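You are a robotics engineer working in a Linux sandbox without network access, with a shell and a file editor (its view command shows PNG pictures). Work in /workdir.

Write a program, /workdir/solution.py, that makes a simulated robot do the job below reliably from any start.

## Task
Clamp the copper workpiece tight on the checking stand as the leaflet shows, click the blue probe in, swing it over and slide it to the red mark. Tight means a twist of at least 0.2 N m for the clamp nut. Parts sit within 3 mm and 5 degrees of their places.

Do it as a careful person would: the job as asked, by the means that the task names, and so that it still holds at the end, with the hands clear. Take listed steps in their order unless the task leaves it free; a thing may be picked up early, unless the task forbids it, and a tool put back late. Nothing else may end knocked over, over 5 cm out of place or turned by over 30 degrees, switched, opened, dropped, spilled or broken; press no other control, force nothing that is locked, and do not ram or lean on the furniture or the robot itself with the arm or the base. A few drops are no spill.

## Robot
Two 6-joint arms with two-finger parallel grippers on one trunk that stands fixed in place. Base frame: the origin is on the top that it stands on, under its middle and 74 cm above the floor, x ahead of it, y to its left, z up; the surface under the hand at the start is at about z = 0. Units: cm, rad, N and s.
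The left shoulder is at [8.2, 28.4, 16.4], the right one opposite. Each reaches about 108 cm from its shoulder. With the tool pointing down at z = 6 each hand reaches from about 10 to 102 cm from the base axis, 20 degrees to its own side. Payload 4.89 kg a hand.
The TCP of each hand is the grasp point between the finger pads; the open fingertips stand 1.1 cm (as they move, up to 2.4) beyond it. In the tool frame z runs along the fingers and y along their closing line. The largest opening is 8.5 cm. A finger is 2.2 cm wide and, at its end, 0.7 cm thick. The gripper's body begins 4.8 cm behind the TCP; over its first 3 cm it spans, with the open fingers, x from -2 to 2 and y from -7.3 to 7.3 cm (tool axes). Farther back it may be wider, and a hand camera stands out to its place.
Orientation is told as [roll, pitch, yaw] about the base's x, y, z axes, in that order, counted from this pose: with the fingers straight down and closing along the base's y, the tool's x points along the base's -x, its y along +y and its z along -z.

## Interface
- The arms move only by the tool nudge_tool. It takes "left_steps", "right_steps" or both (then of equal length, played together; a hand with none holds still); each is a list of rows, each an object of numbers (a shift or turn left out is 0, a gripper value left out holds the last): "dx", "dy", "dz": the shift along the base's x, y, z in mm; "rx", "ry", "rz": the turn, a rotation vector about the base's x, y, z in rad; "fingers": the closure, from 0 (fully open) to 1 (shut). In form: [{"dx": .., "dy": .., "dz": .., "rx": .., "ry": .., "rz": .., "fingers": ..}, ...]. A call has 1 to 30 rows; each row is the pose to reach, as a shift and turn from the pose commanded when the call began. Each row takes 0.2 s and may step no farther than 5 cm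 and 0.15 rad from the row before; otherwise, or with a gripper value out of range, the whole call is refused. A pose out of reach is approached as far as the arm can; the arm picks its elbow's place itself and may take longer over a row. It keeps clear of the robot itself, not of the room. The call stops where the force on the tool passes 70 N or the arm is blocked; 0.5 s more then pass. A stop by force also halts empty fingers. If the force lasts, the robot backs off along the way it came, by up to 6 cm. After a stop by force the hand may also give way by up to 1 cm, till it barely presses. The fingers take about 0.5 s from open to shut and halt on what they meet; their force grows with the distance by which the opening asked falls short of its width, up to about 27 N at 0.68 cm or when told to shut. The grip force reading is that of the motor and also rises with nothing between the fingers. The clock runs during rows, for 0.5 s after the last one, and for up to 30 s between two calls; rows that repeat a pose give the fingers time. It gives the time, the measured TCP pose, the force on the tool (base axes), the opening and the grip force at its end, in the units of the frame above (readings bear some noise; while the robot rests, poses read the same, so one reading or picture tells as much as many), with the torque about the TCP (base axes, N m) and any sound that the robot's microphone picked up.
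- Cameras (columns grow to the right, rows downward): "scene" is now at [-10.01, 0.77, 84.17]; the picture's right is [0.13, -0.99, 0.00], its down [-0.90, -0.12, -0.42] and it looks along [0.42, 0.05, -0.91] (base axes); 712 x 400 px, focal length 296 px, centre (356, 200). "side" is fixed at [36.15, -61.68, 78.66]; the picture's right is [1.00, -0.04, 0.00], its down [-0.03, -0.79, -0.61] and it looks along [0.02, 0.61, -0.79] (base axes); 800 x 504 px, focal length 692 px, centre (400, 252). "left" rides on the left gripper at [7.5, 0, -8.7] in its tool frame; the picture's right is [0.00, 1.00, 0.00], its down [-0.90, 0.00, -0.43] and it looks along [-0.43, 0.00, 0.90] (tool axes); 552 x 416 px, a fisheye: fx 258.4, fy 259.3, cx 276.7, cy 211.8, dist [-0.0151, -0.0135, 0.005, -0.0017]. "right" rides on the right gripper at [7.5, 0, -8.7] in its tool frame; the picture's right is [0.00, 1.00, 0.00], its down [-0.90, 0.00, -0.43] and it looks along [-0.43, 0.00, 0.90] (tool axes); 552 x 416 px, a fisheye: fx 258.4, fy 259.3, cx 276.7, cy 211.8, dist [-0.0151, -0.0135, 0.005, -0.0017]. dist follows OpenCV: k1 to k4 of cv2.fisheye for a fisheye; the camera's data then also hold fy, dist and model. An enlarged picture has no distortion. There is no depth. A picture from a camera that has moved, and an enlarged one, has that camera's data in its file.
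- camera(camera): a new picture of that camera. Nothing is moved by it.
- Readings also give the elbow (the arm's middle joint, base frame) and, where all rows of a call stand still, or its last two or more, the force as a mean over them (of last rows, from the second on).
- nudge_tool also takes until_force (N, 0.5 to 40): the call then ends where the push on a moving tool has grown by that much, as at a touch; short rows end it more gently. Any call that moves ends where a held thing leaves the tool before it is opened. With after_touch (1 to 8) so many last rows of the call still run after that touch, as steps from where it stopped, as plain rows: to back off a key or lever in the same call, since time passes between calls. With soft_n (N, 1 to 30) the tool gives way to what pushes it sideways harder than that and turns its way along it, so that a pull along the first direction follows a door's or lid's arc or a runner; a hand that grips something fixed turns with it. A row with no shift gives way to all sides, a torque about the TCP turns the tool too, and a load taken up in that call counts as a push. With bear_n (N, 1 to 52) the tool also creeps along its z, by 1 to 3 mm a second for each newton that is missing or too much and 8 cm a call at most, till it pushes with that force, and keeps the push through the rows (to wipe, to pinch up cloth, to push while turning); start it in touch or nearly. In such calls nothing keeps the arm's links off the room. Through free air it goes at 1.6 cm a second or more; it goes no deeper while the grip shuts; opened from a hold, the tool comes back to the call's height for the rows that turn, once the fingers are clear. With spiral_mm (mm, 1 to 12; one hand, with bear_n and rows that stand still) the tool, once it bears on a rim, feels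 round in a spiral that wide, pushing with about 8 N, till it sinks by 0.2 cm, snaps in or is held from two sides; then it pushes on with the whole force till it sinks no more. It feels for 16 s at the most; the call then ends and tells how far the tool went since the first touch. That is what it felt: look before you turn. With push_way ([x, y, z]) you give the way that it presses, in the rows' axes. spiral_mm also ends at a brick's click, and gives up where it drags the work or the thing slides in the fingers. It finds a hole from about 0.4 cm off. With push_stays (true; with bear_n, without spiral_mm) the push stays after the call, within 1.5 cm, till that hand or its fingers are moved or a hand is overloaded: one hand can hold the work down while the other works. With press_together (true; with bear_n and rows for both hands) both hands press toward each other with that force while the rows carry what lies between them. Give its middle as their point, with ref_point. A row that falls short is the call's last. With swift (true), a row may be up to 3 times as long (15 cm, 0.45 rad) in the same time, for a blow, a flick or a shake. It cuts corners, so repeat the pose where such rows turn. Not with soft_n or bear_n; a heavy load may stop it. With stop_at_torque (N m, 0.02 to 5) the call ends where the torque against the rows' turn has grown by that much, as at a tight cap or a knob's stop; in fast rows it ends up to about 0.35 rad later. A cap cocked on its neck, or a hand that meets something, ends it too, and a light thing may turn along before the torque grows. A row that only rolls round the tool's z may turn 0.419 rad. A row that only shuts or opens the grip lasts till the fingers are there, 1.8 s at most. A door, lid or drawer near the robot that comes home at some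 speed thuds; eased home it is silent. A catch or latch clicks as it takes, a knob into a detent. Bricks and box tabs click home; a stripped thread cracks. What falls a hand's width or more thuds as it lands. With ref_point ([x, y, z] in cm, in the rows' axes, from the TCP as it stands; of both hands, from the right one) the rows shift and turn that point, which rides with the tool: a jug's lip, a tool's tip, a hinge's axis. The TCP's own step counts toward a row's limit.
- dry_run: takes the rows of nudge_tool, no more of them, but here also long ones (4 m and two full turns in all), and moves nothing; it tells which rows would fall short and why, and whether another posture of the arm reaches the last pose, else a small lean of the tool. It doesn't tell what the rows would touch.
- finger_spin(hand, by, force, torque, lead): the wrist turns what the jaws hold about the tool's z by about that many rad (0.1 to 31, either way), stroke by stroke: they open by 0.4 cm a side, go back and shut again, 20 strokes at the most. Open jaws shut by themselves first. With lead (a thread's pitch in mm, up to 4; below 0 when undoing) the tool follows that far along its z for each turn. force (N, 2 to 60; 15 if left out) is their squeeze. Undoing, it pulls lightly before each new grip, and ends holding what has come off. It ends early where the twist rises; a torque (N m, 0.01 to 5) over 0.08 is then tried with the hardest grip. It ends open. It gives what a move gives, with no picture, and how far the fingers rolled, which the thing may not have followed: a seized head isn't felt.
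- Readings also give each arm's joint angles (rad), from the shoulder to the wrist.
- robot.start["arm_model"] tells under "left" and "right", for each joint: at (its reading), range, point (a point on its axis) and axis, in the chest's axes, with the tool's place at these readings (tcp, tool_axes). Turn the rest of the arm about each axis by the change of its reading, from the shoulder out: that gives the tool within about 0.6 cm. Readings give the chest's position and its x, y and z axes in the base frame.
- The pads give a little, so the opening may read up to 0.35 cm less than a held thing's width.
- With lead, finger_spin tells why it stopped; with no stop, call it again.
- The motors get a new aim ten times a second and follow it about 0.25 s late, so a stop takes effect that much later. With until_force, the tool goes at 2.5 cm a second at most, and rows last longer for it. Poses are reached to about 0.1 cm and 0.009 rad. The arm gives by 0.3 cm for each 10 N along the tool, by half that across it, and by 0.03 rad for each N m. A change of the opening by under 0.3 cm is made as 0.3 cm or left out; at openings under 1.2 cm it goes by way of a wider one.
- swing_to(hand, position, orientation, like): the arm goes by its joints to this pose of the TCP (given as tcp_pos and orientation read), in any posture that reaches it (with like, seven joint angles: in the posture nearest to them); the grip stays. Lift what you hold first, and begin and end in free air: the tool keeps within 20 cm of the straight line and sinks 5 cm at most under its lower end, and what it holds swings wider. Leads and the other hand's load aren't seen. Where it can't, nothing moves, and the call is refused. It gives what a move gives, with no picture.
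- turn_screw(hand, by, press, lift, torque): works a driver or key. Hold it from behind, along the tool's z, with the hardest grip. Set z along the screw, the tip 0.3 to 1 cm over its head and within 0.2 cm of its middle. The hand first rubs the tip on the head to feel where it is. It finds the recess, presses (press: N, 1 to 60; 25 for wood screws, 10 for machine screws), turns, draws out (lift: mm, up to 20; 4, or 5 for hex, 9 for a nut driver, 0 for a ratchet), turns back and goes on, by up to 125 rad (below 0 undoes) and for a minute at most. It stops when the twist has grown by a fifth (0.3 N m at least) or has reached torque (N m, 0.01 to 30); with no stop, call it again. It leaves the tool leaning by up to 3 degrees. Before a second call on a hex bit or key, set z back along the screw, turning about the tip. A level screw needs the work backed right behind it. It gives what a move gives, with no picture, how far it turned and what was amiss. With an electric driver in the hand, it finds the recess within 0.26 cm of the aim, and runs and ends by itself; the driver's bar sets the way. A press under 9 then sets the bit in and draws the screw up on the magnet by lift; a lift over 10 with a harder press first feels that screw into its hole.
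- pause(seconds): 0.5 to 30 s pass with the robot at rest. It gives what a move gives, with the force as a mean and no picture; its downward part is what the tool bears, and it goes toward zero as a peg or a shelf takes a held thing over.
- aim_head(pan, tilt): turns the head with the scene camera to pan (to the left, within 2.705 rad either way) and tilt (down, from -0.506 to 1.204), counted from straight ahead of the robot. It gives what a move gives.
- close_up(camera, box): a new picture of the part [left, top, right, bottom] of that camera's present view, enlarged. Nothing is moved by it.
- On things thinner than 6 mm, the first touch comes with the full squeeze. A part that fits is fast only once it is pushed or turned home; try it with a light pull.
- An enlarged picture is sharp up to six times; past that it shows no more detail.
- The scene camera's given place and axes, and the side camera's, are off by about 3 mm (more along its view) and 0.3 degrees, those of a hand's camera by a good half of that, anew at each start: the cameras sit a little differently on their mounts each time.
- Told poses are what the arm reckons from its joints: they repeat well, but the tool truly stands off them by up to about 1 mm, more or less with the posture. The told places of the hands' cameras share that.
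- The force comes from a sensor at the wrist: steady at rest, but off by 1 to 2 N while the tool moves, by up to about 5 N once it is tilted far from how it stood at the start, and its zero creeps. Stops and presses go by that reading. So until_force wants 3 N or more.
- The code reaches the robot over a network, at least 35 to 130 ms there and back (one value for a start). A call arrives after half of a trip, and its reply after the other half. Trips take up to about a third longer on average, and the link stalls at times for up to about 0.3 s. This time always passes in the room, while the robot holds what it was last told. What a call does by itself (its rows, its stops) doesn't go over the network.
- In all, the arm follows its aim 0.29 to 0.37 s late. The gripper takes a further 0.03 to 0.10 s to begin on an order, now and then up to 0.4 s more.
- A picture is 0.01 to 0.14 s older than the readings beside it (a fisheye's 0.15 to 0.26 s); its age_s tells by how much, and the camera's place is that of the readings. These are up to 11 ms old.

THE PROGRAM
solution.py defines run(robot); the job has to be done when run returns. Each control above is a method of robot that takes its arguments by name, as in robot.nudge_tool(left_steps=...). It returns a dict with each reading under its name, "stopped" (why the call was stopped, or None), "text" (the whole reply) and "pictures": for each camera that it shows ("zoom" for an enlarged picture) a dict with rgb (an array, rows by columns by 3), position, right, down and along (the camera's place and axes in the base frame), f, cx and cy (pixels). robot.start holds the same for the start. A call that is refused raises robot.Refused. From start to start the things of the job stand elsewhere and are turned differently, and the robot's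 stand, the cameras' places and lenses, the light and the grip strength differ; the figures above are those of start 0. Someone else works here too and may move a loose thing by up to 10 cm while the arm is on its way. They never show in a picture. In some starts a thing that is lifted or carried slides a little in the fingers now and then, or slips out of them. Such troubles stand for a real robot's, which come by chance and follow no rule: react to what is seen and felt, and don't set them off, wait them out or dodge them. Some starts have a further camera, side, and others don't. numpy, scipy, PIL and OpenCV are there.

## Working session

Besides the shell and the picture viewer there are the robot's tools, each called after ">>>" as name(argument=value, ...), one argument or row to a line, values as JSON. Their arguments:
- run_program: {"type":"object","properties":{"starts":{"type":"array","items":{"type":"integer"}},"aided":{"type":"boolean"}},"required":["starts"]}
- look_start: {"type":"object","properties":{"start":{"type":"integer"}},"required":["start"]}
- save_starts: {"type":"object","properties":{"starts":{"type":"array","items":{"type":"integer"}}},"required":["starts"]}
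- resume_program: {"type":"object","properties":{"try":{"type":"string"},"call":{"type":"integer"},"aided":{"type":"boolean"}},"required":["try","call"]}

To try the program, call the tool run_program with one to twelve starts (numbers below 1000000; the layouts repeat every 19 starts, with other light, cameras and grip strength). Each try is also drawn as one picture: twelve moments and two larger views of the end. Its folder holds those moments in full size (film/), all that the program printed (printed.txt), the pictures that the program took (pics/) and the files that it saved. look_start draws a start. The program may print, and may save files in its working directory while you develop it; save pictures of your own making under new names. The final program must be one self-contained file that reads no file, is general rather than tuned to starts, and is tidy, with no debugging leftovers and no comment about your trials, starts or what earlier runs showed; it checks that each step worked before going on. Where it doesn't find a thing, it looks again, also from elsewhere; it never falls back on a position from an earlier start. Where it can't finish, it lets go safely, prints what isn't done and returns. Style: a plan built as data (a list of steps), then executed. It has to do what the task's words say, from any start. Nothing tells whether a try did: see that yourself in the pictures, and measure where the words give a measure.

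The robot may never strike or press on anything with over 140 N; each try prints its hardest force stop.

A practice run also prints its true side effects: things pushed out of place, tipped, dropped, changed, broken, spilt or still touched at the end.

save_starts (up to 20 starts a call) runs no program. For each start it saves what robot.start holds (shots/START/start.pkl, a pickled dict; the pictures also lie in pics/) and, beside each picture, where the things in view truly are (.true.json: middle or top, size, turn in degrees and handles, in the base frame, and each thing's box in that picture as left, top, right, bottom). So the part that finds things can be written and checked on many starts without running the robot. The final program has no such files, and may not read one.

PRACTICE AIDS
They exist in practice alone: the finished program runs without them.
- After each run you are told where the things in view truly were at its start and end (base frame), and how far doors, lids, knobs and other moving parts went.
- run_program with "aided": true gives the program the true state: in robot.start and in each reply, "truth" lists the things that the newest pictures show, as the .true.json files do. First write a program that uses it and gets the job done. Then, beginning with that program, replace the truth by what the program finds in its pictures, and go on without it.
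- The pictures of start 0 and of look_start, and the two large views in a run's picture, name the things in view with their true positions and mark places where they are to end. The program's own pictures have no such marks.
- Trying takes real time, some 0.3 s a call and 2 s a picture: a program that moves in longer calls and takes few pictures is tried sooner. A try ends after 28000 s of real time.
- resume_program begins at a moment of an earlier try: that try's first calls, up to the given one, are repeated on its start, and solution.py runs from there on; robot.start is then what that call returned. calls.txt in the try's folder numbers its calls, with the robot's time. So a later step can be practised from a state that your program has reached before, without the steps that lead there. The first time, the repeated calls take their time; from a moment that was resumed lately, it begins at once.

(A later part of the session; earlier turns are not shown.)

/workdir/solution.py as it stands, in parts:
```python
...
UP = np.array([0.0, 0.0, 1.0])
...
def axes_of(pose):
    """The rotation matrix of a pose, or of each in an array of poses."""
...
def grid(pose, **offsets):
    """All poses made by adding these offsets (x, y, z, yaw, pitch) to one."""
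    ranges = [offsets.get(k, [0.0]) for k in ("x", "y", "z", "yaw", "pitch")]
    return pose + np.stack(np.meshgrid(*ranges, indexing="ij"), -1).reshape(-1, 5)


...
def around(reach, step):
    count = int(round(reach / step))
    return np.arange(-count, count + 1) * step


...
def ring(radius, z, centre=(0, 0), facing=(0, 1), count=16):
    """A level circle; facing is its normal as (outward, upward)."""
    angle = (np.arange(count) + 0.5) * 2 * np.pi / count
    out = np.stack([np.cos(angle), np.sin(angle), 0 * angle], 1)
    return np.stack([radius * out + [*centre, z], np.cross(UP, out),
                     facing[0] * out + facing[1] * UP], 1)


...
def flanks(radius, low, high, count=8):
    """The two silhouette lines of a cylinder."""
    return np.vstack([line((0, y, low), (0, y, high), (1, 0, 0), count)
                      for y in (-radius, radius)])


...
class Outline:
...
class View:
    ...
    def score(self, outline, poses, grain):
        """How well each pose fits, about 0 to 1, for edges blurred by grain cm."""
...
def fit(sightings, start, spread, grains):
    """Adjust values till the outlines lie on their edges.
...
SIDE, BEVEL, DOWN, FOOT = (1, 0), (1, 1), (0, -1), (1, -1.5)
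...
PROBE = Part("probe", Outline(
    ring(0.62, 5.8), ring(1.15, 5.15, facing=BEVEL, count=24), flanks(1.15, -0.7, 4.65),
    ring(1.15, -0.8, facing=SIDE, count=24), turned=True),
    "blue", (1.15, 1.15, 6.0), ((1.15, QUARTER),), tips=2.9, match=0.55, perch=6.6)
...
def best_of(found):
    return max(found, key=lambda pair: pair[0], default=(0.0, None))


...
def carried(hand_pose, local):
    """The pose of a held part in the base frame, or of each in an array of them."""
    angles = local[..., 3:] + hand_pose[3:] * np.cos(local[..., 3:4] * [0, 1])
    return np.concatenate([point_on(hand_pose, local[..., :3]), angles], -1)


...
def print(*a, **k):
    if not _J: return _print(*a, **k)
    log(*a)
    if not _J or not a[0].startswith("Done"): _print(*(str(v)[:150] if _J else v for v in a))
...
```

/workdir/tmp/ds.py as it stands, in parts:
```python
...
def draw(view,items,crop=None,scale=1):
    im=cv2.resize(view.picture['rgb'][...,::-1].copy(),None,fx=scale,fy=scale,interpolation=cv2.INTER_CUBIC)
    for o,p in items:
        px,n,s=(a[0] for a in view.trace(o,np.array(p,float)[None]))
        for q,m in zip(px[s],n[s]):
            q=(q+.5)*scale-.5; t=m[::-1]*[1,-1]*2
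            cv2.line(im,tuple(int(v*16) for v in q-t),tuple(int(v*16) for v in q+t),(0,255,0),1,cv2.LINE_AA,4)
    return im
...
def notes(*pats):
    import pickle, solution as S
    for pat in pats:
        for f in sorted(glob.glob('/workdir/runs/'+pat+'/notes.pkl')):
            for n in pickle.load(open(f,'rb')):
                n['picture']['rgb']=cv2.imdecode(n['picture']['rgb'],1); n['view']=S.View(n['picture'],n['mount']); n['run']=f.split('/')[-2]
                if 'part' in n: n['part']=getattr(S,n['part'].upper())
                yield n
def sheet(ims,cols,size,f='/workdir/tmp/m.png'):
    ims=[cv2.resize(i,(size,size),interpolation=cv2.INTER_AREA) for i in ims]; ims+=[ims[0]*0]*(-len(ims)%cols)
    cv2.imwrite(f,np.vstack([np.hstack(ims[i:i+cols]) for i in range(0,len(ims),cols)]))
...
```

```bash
cd /workdir; sed -n 262,362p runs/041_start62/log.txt | cut -c1-170 | grep -v "look round" | head -90; head -c 1500 runs/041_start62/calls.txt
```

```text
[1078 1702] seated nut 0.88 [ 0.03 -0.02  0.14  0.    0.  ]
[1078 1702] Done: screw the nut on.
[1082 1707] approach left [27.91  1.13  6.15 -1.2   0.  ] room 0.93 cost 0.46 try 0
[1088 1734] spin text ['stops so far: 7, the hardest at 154 N', 'fingers rolled: 2.496', 'strokes: 3']
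[1093 1757] spin text ['stops so far: 7, the hardest at 154 N', 'fingers rolled: 2.496', 'strokes: 3']
[1098 1782] spin text ['stops so far: 7, the hardest at 154 N', 'fingers rolled: 2.496', 'strokes: 2']
[1103 1799] spin text ['stops so far: 7, the hardest at 154 N', 'fingers rolled: 0.122', 'strokes: 2', 'stopped: the twist at the wrist rose to the torque asked for']
[1103 1799] tighten 0.28 [28.07  1.17  6.21 -2.52  0.  ] [-0.2  0.2  0.3]
[1106 1802] seated nut 0.87 [ 0.03 -0.06  0.13  0.    0.  ]
[1106 1802] Done: tighten the nut.
[1113 1816] approach right [ 22.01 -18.08  11.89   0.     0.  ] room 5.26 cost 0.03 try 0
[1115 1817] examine probe 1.0 [ 22.   -18.01   6.6    0.     0.  ] [-0.01  0.07  0.    0.    0.  ] [([22.0, -18.0, 6.6], -90.0, 0)]
[1120 1828] gripped [ 22.07 -17.94  11.98  -0.     0.  ] [ 0.07  0.07  0.09 -0.    0.  ] 2.29 [1.1 0.8 1.4] [0.1, 30.8]
[1123 1832] hold probe [-0.07 -0.   -5.38  0.    0.  ] sunk 0.61 [ 0.02  0.    0.06  0.   -0.01] askew 0.52 [ 1.79  0.   -1.39  0.   -0.06] 2.29
[1126 1836] =========== DROP probe [ 30.49 -13.73  23.11  -0.     0.  ] 8 12
[1127 1837] HEARD nudge_tool ['heard: thud']
[1130 1841] Setback while trying to put the probe in its socket: dropped for a test.
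[1137 1848] seated probe 0.31 [-0.04 -0.15 -0.15  0.    0.  ]
[1141 1853] seated probe 0.15 [-0.03 -0.06 -0.06  0.    0.  ]
[1145 1859] seated probe 0.19 [-0.04  0.03 -0.03  0.    0.  ]
[1153 1873] seated probe 0.29 [-0.08 -0.12  0.46  0.    0.  ]
[1157 1878] seated probe 0.16 [-0.04  0.01 -0.21  0.    0.  ]
[1161 1884] seated probe 0.25 [-0.07  0.02  0.05  0.    0.  ]
[1175 1895] survey probe []
[1181 1906] approach right [ 35.74 -13.73  22.     0.     0.  ] room 9.95 cost 0.02 try 0
[1195 1918] approach right [ 19.74 -13.73  22.     0.     0.  ] room 12.81 cost 0.05 try 0
[1201 1924] approach right [ 35.74 -29.73  22.     0.     0.  ] room 11.66 cost 0.0 try 0
[1209 1936] approach left [35.74  2.27 22.    0.    0.  ] room 11.49 cost 0.04 try 0
[1215 1942] approach left [51.74  2.27 22.    0.    0.  ] room 2.06 cost 0.02 try 0
[1224 1955] approach right [ 19.74 -29.73  22.     0.     0.  ] room 12.91 cost 0.0 try 0
[1233 1968] approach left [19.74  2.27 22.    0.    0.  ] room 8.04 cost 0.08 try 0
[1239 1976] no approach right [ 58.62 -17.28  22.    -2.4    0.  ] tries 0 room -3.74
[1240 1978] no approach left [ 58.62 -17.28  22.    -2.4    0.  ] tries 0 room -3.74
[1244 1983] approach left [35.74 18.27 22.    0.    0.  ] room 17.73 cost 0.01 try 0
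[1249 1990] no approach right [ 58.62 -33.28  22.    -2.4    0.  ] tries 0 room -3.97
[1250 1991] no approach left [ 58.62 -33.28  22.    -2.4    0.  ] tries 0 room -3.97
[1251 1992] no approach left [58.62 -1.28 22.   -2.4   0.  ] tries 0 room -3.74
[1252 1993] no approach right [58.62 -1.28 22.   -2.4   0.  ] tries 0 room -3.74
[1256 1998] approach left [19.74 18.27 22.    0.    0.  ] room 16.33 cost 0.03 try 0
[1262 2005] approach left [51.74 18.27 22.    0.    0.  ] room 4.16 cost 0.01 try 0
[1265 2007] no approach left [58.62 14.72 22.   -2.4   0.  ] tries 0 room -3.74
[1268 2012] no approach right [58.62 14.72 22.   -2.4   0.  ] tries 0 room -3.74
[1272 2017] approach left [35.74 34.27 22.    0.    0.  ] room 15.61 cost 0.0 try 0
[1288 2024] approach left [17.45 33.02 22.   -0.4   0.3 ] room 16.1 cost 1.01 try 10
[1294 2030] approach left [51.33 32.23 22.   -0.4   0.  ] room 4.57 cost 0.02 try 0
[1297 2032] no approach left [58.62 30.72 22.   -2.4   0.  ] tries 0 room -3.74
[1300 2037] no approach right [58.62 30.72 22.   -2.4   0.  ] tries 0 room -3.74
[1300 2037] Setback while trying to put the probe in its socket: the probe is nowhere to be seen.
[1316 2048] survey probe []
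[1322 2060] approach left [41.43  0.03 22.    0.    0.  ] room 10.9 cost 0.04 try 0
[1328 2065] approach left [25.43  0.03 22.    0.    0.  ] room 13.66 cost 0.07 try 0
[1337 2078] approach right [ 41.43 -15.97  22.     0.     0.  ] room 9.54 cost 0.01 try 0
[1345 2090] approach left [41.43 16.03 22.    0.    0.  ] room 12.35 cost 0.01 try 0
[1351 2095] approach left [25.43 16.03 22.    0.    0.  ] room 18.4 cost 0.03 try 0
[1359 2106] approach right [ 25.43 -15.97  22.     0.     0.  ] room 13.4 cost 0.03 try 0
[1367 2118] approach left [54.09 11.13 22.   -1.2   0.  ] room 1.36 cost 0.2 try 0
[1373 2125] approach left [ 6.42 -2.28 22.   -0.8   0.3 ] room 1.49 cost 1.0 try 0
[1382 2138] approach right [ 41.43 -31.97  22.     0.     0.  ] room 8.96 cost 0.0 try 0
[1390 2148] approach left [41.43 32.03 22.    0.    0.  ] room 14.47 cost 0.0 try 0
[1396 2154] approach left [ 9.43 16.03 22.    0.    0.  ] room 9.56 cost 0.08 try 0
[1406 2168] approach right [  9.43 -15.97  22.     0.     0.  ] room 9.53 cost 0.08 try 0
[1415 2181] approach left [25.43 32.03 22.    0.    0.  ] room 17.23 cost 0.0 try 0
[1424 2194] approach right [ 50.   -36.75  22.    -2.     0.  ] room 2.71 cost 0.43 try 0
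[1433 2208] approach left [54.09 36.92 22.    1.2   0.  ] room 1.36 cost 0.23 try 0
[1441 2218] approach right [ 25.43 -31.97  22.     0.     0.  ] room 11.95 cost 0.0 try 0
[1465 2235] approach right [  1.81 -29.8   22.     2.4    0.3 ] room 15.97 cost 1.12 try 15
[1490 2256] Setback while trying to put the probe in its socket: the left hand was stopped on its way: None.
[1589 2260] no approach left [32.31 -3.52 22.   -2.4   0.  ] tries 24 room 14.25
[1597 2287] approach right [41.43  0.03 22.    0.    0.  ] room 10.9 cost 0.04 try 0
1 1.4 s nudge_tool
2 3.0 s nudge_tool
3 5.1 s nudge_tool
4 7.1 s nudge_tool
5 8.4 s aim_head
6 9.6 s pause
7 9.7 s camera
8 9.8 s close_up
9 13.9 s dry_run
10 17.1 s nudge_tool
11 17.3 s dry_run
12 21.3 s nudge_tool
13 22.4 s pause
14 22.5 s close_up
15 22.7 s dry_run
16 27.1 s nudge_tool
17 28.2 s pause
18 28.3 s close_up
19 28.5 s dry_run
20 32.5 s nudge_tool
21 33.6 s pause
22 33.7 s close_up
23 33.9 s dry_run
24 37.9 s nudge_tool
25 39.0 s pause
26 39.2 s close_up
27 40.5 s dry_run
28 45.3 s nudge_tool
29 46.4 s nudge_tool
30 46.6 s dry_run
31 51.5 s nudge_tool
32 52.6 s pause
33 52.8 s close_up
34 52.9 s dry_run
35 57.3 s nudge_tool
36 58.4 s pause
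37 58.5 s close_up
38 58.7 s dry_run
39 62.7 s nudge_tool
40 63.8 s pause
41 63.9 s close_up
42 64.1 s dry_run
43 68.1 s nudge_tool
44 69.2 s pause
45 69.3 s close_up
46 70.8 s dry_run
47 75.5 s nudge_tool
48 76.7 s nudge_tool
49 76.9 s dry_run
50 80.0 s nudge_tool
51 81.2 s aim_head
52 82.3 s pause
53 82.5 s camera
54 82.6 s close_up
55 82.8 s close_up
56 82.9 s close_up
57 83.1 s close_up
58 83.2 s close_up
59 83.4 s close_up
60 83.5 s close_up
61 96.7 s dry_run
62 99.9 s nudge_tool
63 101.2 s nudge_tool
64 101.6 s dry_run
65 101.7 s dry_run
66 105.7 s nudge_tool
67 106.8 s pause
68 107.0 s close_up
69 109.6 s nudge_tool
70 110.6 s nudge_tool
71 111.6 s nudge_tool
72 112.5 s nudge_tool
73 117.4 s nudge_tool
74 119.0 s nudge_tool
75 120.2 s nudge_tool
76 121.3 s pause
77 123.3 s nudge_tool
78 124.4 s pause
79 124.5 s close_up
```

```bash
cd /workdir; cat > tmp/t_probe.py <<'EOF'
import sys,time; sys.path[:0]=['.','tmp']
from ds import *
from solution import *
ims=[]
for n in notes('040_start47','041_start60'):
    if n['kind']=='hold' and n['part'] is PROBE:
        t=[t for t in n['truth'] if t['name'].endswith('probe')][0]
        print(n['run'],n['call'],t, n['hand'])
        ims.append(n['view'].picture['rgb'][...,::-1].copy())
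sheet(ims[1:],2,640)
EOF
OMP_NUM_THREADS=1 timeout 400 python tmp/t_probe.py
```

```text
040_start47 463 {'name': 'gauging probe', 'centre': [26.9, -27.4, 12.6], 'size': [2.3, 2.3, 12.0], 'yaw': -87.0, 'tilt': 1, 'foot_top_z': [6.6, 18.6]} [ 26.94 -27.4   17.9    0.    -0.  ]
040_start47 468 {'name': 'gauging probe', 'centre': [39.6, -21.5, 17.8], 'size': [2.3, 2.3, 12.0], 'yaw': -87.0, 'tilt': 1, 'foot_top_z': [11.8, 23.8]} [ 39.68 -21.49  23.11  -0.     0.01]
041_start60 638 {'name': 'gauging probe', 'centre': [26.9, -22.9, 12.6], 'size': [2.3, 2.3, 12.0], 'yaw': -90.0, 'tilt': 0, 'foot_top_z': [6.6, 18.6]} [ 26.94 -22.93  17.89  -0.    -0.  ]
041_start60 686 {'name': 'gauging probe', 'centre': [27.2, -23.2, 12.6], 'size': [2.3, 2.3, 12.0], 'yaw': -79.0, 'tilt': 5, 'foot_top_z': [6.5, 18.7]} [ 27.72 -23.3   17.89  -0.     0.01]
041_start60 691 {'name': 'gauging probe', 'centre': [38.8, -16.5, 18.0], 'size': [2.3, 2.3, 12.0], 'yaw': -79.0, 'tilt': 7, 'foot_top_z': [11.9, 24.2]} [ 39.5  -16.65  23.33  -0.     0.05]
```

View /workdir/tmp/m.png

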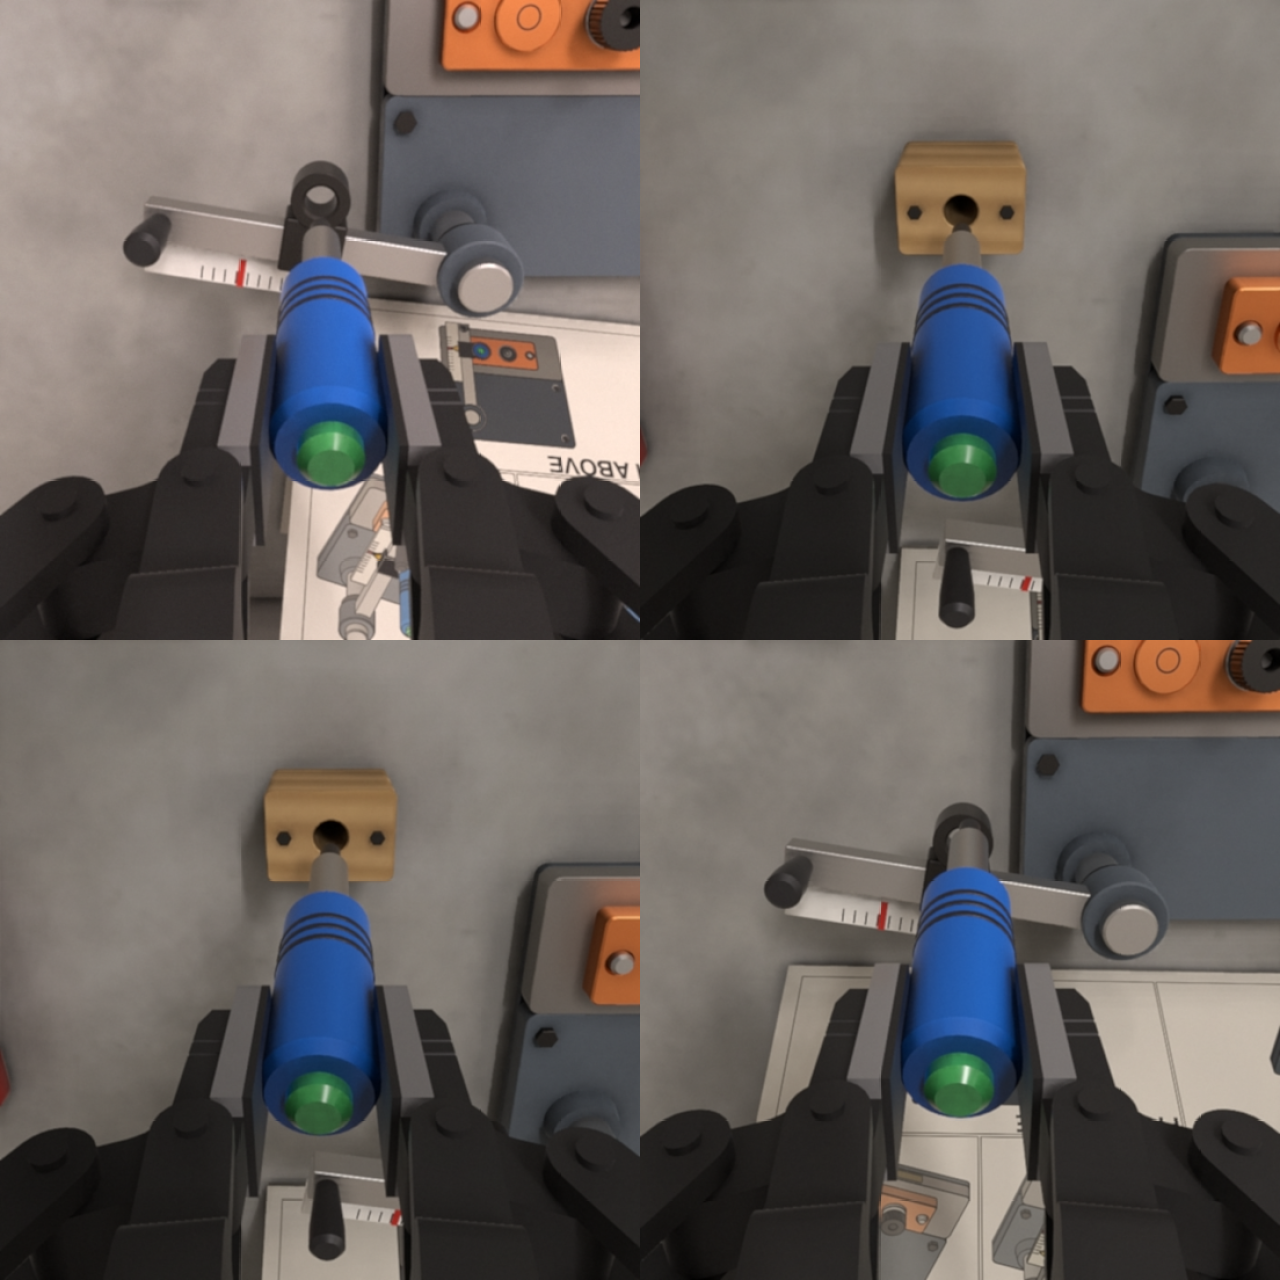

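```bash
cd /workdir; cat > tmp/t_probe.py <<'EOF'
import sys,time; sys.path[:0]=['.','tmp']
from ds import *
from solution import *
N=[n for n in notes('039*','040*','041*') if n['kind']=='hold' and n['part'] is PROBE]
for n in N:
    t=[t for t in n['truth'] if t['name'].endswith('probe')][0]
    n['t']=t; n['loc']=(np.array(t['centre'])-n['hand'][:3])@axes_of(n['hand'])
def outl(d):
    return Outline(ring(d[0],d[1]), ring(d[2],d[3],facing=(0,1),count=16), ring(1.15,d[4],facing=BEVEL,count=24), flanks(1.15,-0.7,4.65),
        *(ring(1.15,d[5]+0.5*k+s*d[6],facing=(1,-0.3),count=16) for k in range(3) for s in (-1,1)),
        ring(1.15,d[7],facing=SIDE,count=24), flanks(d[8],-4.6,-2.6,4), ring(d[8],d[9],facing=SIDE), turned=True)
d0=np.array([0.45,6.0,0.92,5.5,5.15,0.6,0.09,-0.8,0.58,-4.8])
S=[n for n in N if n['t']['tilt']<2][:10]
def sight(v):
    o=outl(v[:10])
    return [(n['view'],o,carried(n['hand'],np.array([*v[10+4*i:13+4*i],0,v[13+4*i]]))) for i,n in enumerate(S)]
v0=np.concatenate([d0]+[[*n['loc'],0] for n in S]); sp=np.concatenate([[0.1]*6+[0.03,0.1,0.05,0.3]]+[[0.04,0.04,0.04,0.006] for n in S])
v=fit(sight,v0,sp,(0.06,0.04,0.03,0.02))
print(v[:10]); print((v-v0)[10:].reshape(-1,4)*[1,1,1,57])
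ims=[draw(w,[(o,p)],scale=2) for w,o,p in sight(v)[:2]]
ims=[i[i.shape[0]//6:-i.shape[0]//6,i.shape[1]//6:-i.shape[1]//6] for i in ims]
sheet(ims,2,800)
EOF
OMP_NUM_THREADS=1 timeout 500 python tmp/t_probe.py
```

```text
[ 0.43  6.09  0.99  5.54  5.25  0.6   0.   -0.54  0.6  -4.48]
[[-0.09  0.03  0.02  0.49]
 [-0.06 -0.02  0.01  0.52]
 [-0.   -0.09 -0.04  0.2 ]
 [ 0.02 -0.06 -0.01  0.1 ]
 [ 0.   -0.03  0.06 -0.01]
 [ 0.04 -0.03  0.03 -0.04]
 [ 0.06 -0.04  0.06  0.35]
 [ 0.03  0.   -0.    0.34]
 [ 0.07  0.13 -0.01 -0.78]
 [ 0.03  0.13 -0.02 -0.61]]
```

View /workdir/tmp/m.png

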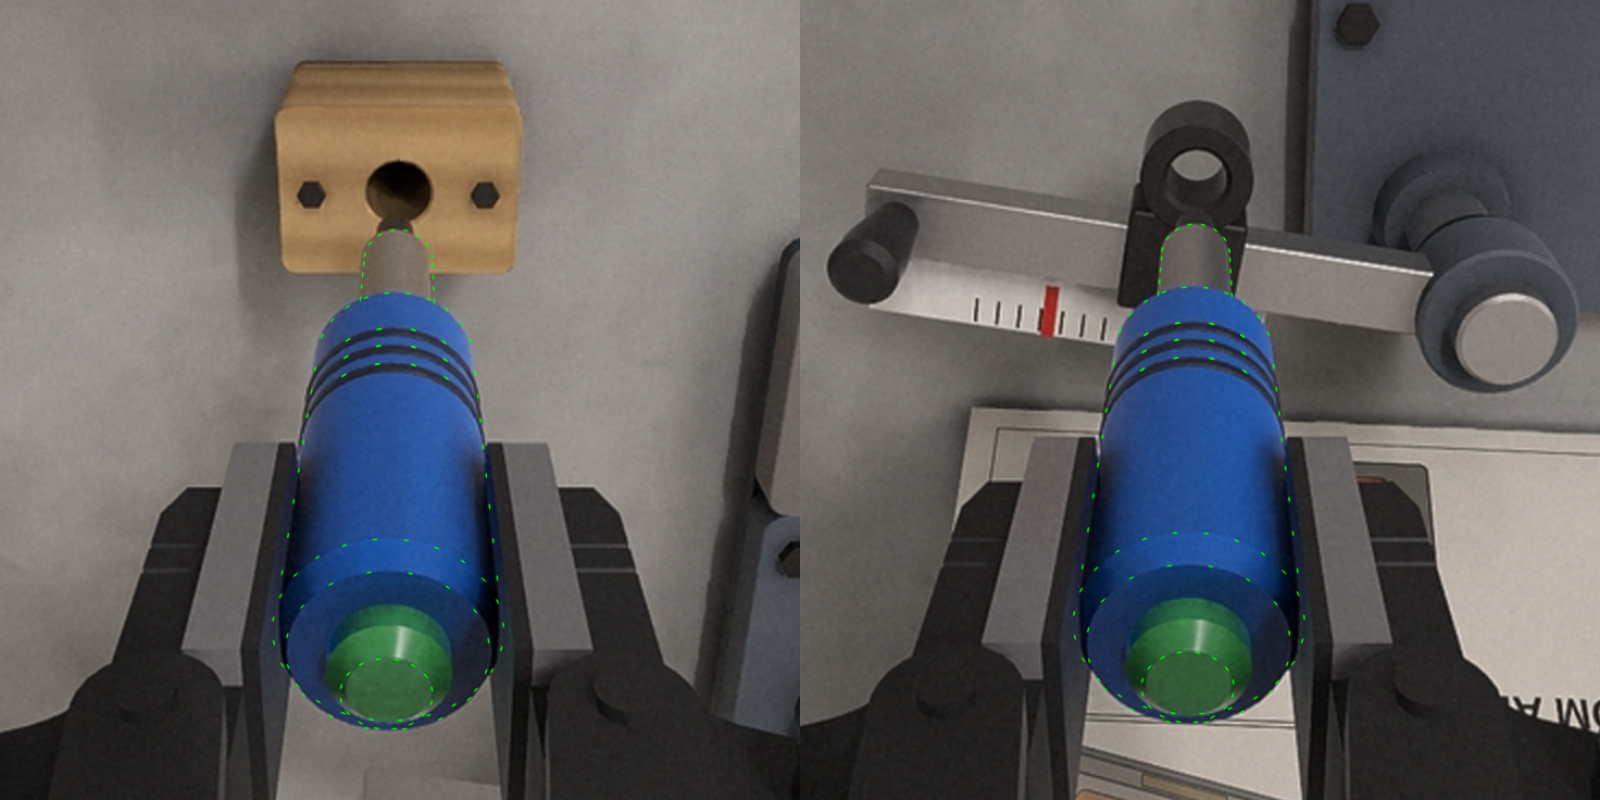

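```bash
cd /workdir; cat > tmp/t_probe.py <<'EOF'
import sys,time; sys.path[:0]=['.','tmp']
from ds import *
from solution import *
N=[n for n in notes('039*','040*','041*') if n['kind']=='hold' and n['part'] is PROBE]
O=Outline(ring(0.43,6.05), ring(0.62,5.53,facing=SIDE), ring(0.99,5.53), ring(1.15,5.24,facing=SIDE,count=24), flanks(1.15,-0.4,4.65),
        *(ring(1.15,z,facing=(1,-0.3)) for z in (0.68,1.18,1.68)),
        ring(1.15,-0.55,facing=SIDE,count=24), flanks(0.6,-4.4,-2.6,4), ring(0.6,-4.5,facing=SIDE,count=32), turned=True)
for n in N:
    t=[t for t in n['truth'] if t['name'].endswith('probe')][0]
    loc=(np.array(t['centre'])-n['hand'][:3])@axes_of(n['hand'])
    view,outline,hp=n['view'],O,n['hand']; prior=n['local']
    def fitted(trials, spread, g=0.06):
        start = trials[view.score(outline, carried(hp, trials), g).argmax()]
        local = fit(lambda v: [(view, outline, carried(hp, v))], start, spread, (0.08, 0.05, 0.03))
        return view.score(outline, carried(hp, local), 0.03)[0], local * [1, 0, 1, 1, 1]
    drops = np.outer(np.arange(0, 1.5, 0.06), -UP @ axes_of(hp))
    s, sunk = fitted(prior + np.pad(drops, ((0, 0), (0, 2))), [0.05, 0.03, 0.15, 0, 0.005])
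    t0=time.time()
    shifts=around(2,0.1)
    a=fitted(grid(prior,x=shifts,z=shifts,pitch=around(0.42,0.06)),[0.3,0.03,0.3,0,0.1]); t1=time.time()
    shifts=around(1.6,0.1)
    b=fitted(grid(prior,x=shifts,z=shifts,pitch=around(0.42,0.025)),[0.3,0.03,0.3,0,0.1])
    e=lambda l:np.array([*(l[:3]-loc)[[0,2]],np.degrees(l[4]+hp[4])])
    print(n['run'],n['call'],'tilt',t['tilt'],'sunk %.2f'%s,e(sunk),'| %.2f'%a[0],e(a[1]),'| %.2f'%b[0],e(b[1]),'%.1f %.1f'%(t1-t0,time.time()-t1))
EOF
OMP_NUM_THREADS=1 timeout 550 python tmp/t_probe.py
```

```text
039_start46 676 tilt 0 sunk 0.62 [-0.1   0.04  0.24] | 0.64 [-0.15  0.09  0.34] | 0.64 [-0.15  0.09  0.34] 1.9 2.8
039_start46 681 tilt 0 sunk 0.71 [-0.01 -0.04  0.11] | 0.75 [-0.09  0.07 -0.17] | 0.75 [-0.09  0.07 -0.17] 1.5 2.4
039_start51 413 tilt 0 sunk 0.65 [ 0.   -0.05 -0.12] | 0.42 [ 0.79 -2.04 20.65] | 0.39 [-0.39 -0.37  9.88] 1.7 2.6
039_start51 418 tilt 0 sunk 0.70 [ 0.05 -0.06 -0.07] | 0.75 [-0.03  0.08 -0.42] | 0.75 [-0.13  0.28 -0.85] 1.9 3.1
039_start54 324 tilt 0 sunk 0.72 [ 0.    0.07 -0.04] | 0.73 [-0.02  0.12 -0.11] | 0.73 [-0.04  0.15 -0.18] 1.6 2.3
039_start54 329 tilt 1 sunk 0.77 [ 0.04  0.03 -0.56] | 0.78 [ 0.01  0.1  -0.71] | 0.77 [-0.01  0.15 -0.8 ] 2.2 2.9
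040_start45 295 tilt 0 sunk 0.67 [0.04 0.09 0.01] | 0.68 [ 0.03  0.13 -0.05] | 0.68 [ 0.03  0.13 -0.05] 1.6 2.3
040_start45 300 tilt 1 sunk 0.72 [0.02 0.04 0.48] | 0.73 [0.   0.06 0.47] | 0.73 [0.   0.06 0.47] 1.6 2.4
040_start47 463 tilt 1 sunk 0.63 [ 0.06  0.01 -0.78] | 0.35 [  1.25   0.35 -17.17] | 0.43 [ 0.34 -0.56  2.84] 2.2 2.5
040_start47 468 tilt 1 sunk 0.49 [ 0.04 -0.02  0.11] | 0.48 [-0.07  0.17 -0.32] | 0.48 [-0.07  0.17 -0.32] 2.1 2.5
040_start48 299 tilt 1 sunk 0.53 [ 0.01 -0.02  0.2 ] | 0.53 [-0.02  0.03  0.18] | 0.53 [-0.02  0.03  0.18] 1.8 2.8
040_start48 304 tilt 0 sunk 0.66 [-0.07  0.09  0.13] | 0.67 [-0.1   0.15  0.05] | 0.67 [-0.1   0.15  0.05] 1.8 2.3
040_start49 320 tilt 1 sunk 0.63 [ 0.07  0.02 -0.03] | 0.65 [0.03 0.05 0.09] | 0.65 [0.03 0.05 0.09] 1.8 2.6
040_start49 325 tilt 1 sunk 0.76 [0.03 0.08 0.52] | 0.76 [0.01 0.11 0.48] | 0.76 [0.01 0.11 0.48] 1.7 2.5
040_start53 280 tilt 0 sunk 0.69 [-0.05 -0.02  0.05] | 0.70 [-0.08  0.02 -0.04] | 0.70 [-0.08  0.02 -0.04] 1.8 2.5
040_start53 285 tilt 1 sunk 0.72 [0.03 0.06 0.44] | 0.72 [0.01 0.08 0.41] | 0.72 [0.01 0.08 0.41] 1.6 2.3
040_start56 372 tilt 0 sunk 0.64 [ 0.02 -0.02  0.02] | 0.42 [ 0.2  -1.52 13.54] | 0.43 [ 0.39 -1.84 14.88] 1.7 2.3
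040_start56 377 tilt 0 sunk 0.69 [ 0.01 -0.05  0.17] | 0.47 [ 1.03 -1.74  5.96] | 0.70 [-0.01 -0.04  0.16] 2.5 2.6
041_start60 638 tilt 0 sunk 0.68 [ 0.02  0.05 -0.03] | 0.43 [ 0.85 -1.95 20.69] | 0.43 [-0.15 -0.67 10.98] 1.6 2.9
041_start60 686 tilt 5 sunk 0.34 [ 0.5  -0.08  0.62] | 0.43 [ 0.22 -0.09  3.39] | 0.40 [ 0.99 -0.24 -2.7 ] 1.7 2.5
041_start60 691 tilt 7 sunk 0.38 [ 0.93 -0.24 -0.17] | 0.45 [ 0.43 -1.46 18.52] | 0.46 [ 0.23 -1.07 17.29] 2.0 2.8
041_start62 1123 tilt 0 sunk 0.60 [-0.08  0.01 -0.02] | 0.61 [-0.11  0.06 -0.13] | 0.61 [-0.11  0.06 -0.13] 1.8 2.8
```

```bash
cd /workdir; cat > tmp/t_probe.py <<'EOF'
import sys,time; sys.path[:0]=['.','tmp']
from ds import *
from solution import *
N=[n for n in notes('039_start51','040_start47','040_start56','041*') if n['kind']=='hold' and n['part'] is PROBE]
O=Outline(ring(0.43,6.05), ring(0.62,5.53,facing=SIDE), ring(0.99,5.53), ring(1.15,5.24,facing=SIDE,count=24), flanks(1.15,-0.4,4.65),
        *(ring(1.15,z,facing=(1,-0.3)) for z in (0.68,1.18,1.68)),
        ring(1.15,-0.55,facing=SIDE,count=24), flanks(0.6,-4.4,-2.6,4), ring(0.6,-4.5,facing=SIDE,count=32), turned=True)
for n in N:
    t=[t for t in n['truth'] if t['name'].endswith('probe')][0]
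    loc=(np.array(t['centre'])-n['hand'][:3])@axes_of(n['hand'])
    view,outline,hp=n['view'],O,n['hand']; prior=n['local']
    def fit1(start,spread,grains):
        local = fit(lambda v: [(view, outline, carried(hp, v))], start, spread, grains)
        return view.score(outline, carried(hp, local), 0.03)[0], local * [1, 0, 1, 1, 1]
    e=lambda l:np.array([*(l[:3]-loc)[[0,2]],np.degrees(l[4]+hp[4])])
    out=[]
    for g,grains in ((0.03,(0.04,0.03,0.03)),(0.06,(0.06,0.04,0.03))):
        t0=time.time()
        shifts=around(1.6,0.1)
        res=[]
        for pitch in around(0.42,0.03):
            trials=grid(prior,x=shifts,z=shifts,pitch=[pitch]); sc=view.score(outline,carried(hp,trials),g); res.append((sc.max(),trials[sc.argmax()]))
        res.sort(key=lambda p:-p[0])
        b=best_of(fit1(p,[0.3,0.06,0.3,0,0.1],grains) for _,p in res[:8])
        out+=['| %.2f'%b[0],e(b[1]),'%.1f'%(time.time()-t0)]
    print(n['run'],n['call'],'tilt',t['tilt'],*out)
EOF
OMP_NUM_THREADS=1 timeout 550 python tmp/t_probe.py
```

```text
039_start51 413 tilt 0 | 0.67 [-0.01 -0.02 -0.18] 2.6 | 0.67 [-0.01 -0.02 -0.18] 2.9
039_start51 418 tilt 0 | 0.76 [-0.01  0.04 -0.33] 3.0 | 0.76 [-0.01  0.04 -0.32] 3.4
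040_start47 463 tilt 1 | 0.41 [  1.15   0.2  -15.21] 2.7 | 0.51 [ 0.37 -0.52  0.3 ] 3.0
040_start47 468 tilt 1 | 0.53 [ 0.16 -0.28  0.52] 3.3 | 0.53 [ 0.15 -0.25  0.51] 2.9
040_start56 372 tilt 0 | 0.64 [ 0.02 -0.03  0.04] 3.1 | 0.64 [ 0.01 -0.02  0.04] 3.1
040_start56 377 tilt 0 | 0.71 [-0.03 -0.    0.11] 2.9 | 0.71 [-0.05  0.03  0.06] 2.7
041_start60 638 tilt 0 | 0.69 [ 0.    0.08 -0.09] 3.0 | 0.66 [0.05 0.01 0.03] 2.8
041_start60 686 tilt 5 | 0.45 [-0.02  0.07  4.56] 2.7 | 0.44 [ 0.1  -0.03  4.18] 2.7
041_start60 691 tilt 7 | 0.53 [0.02 0.   6.77] 2.7 | 0.53 [0.02 0.   6.78] 2.9
041_start62 1123 tilt 0 | 0.61 [-0.1   0.02 -0.02] 3.1 | 0.61 [-0.11  0.06 -0.13] 3.0
```

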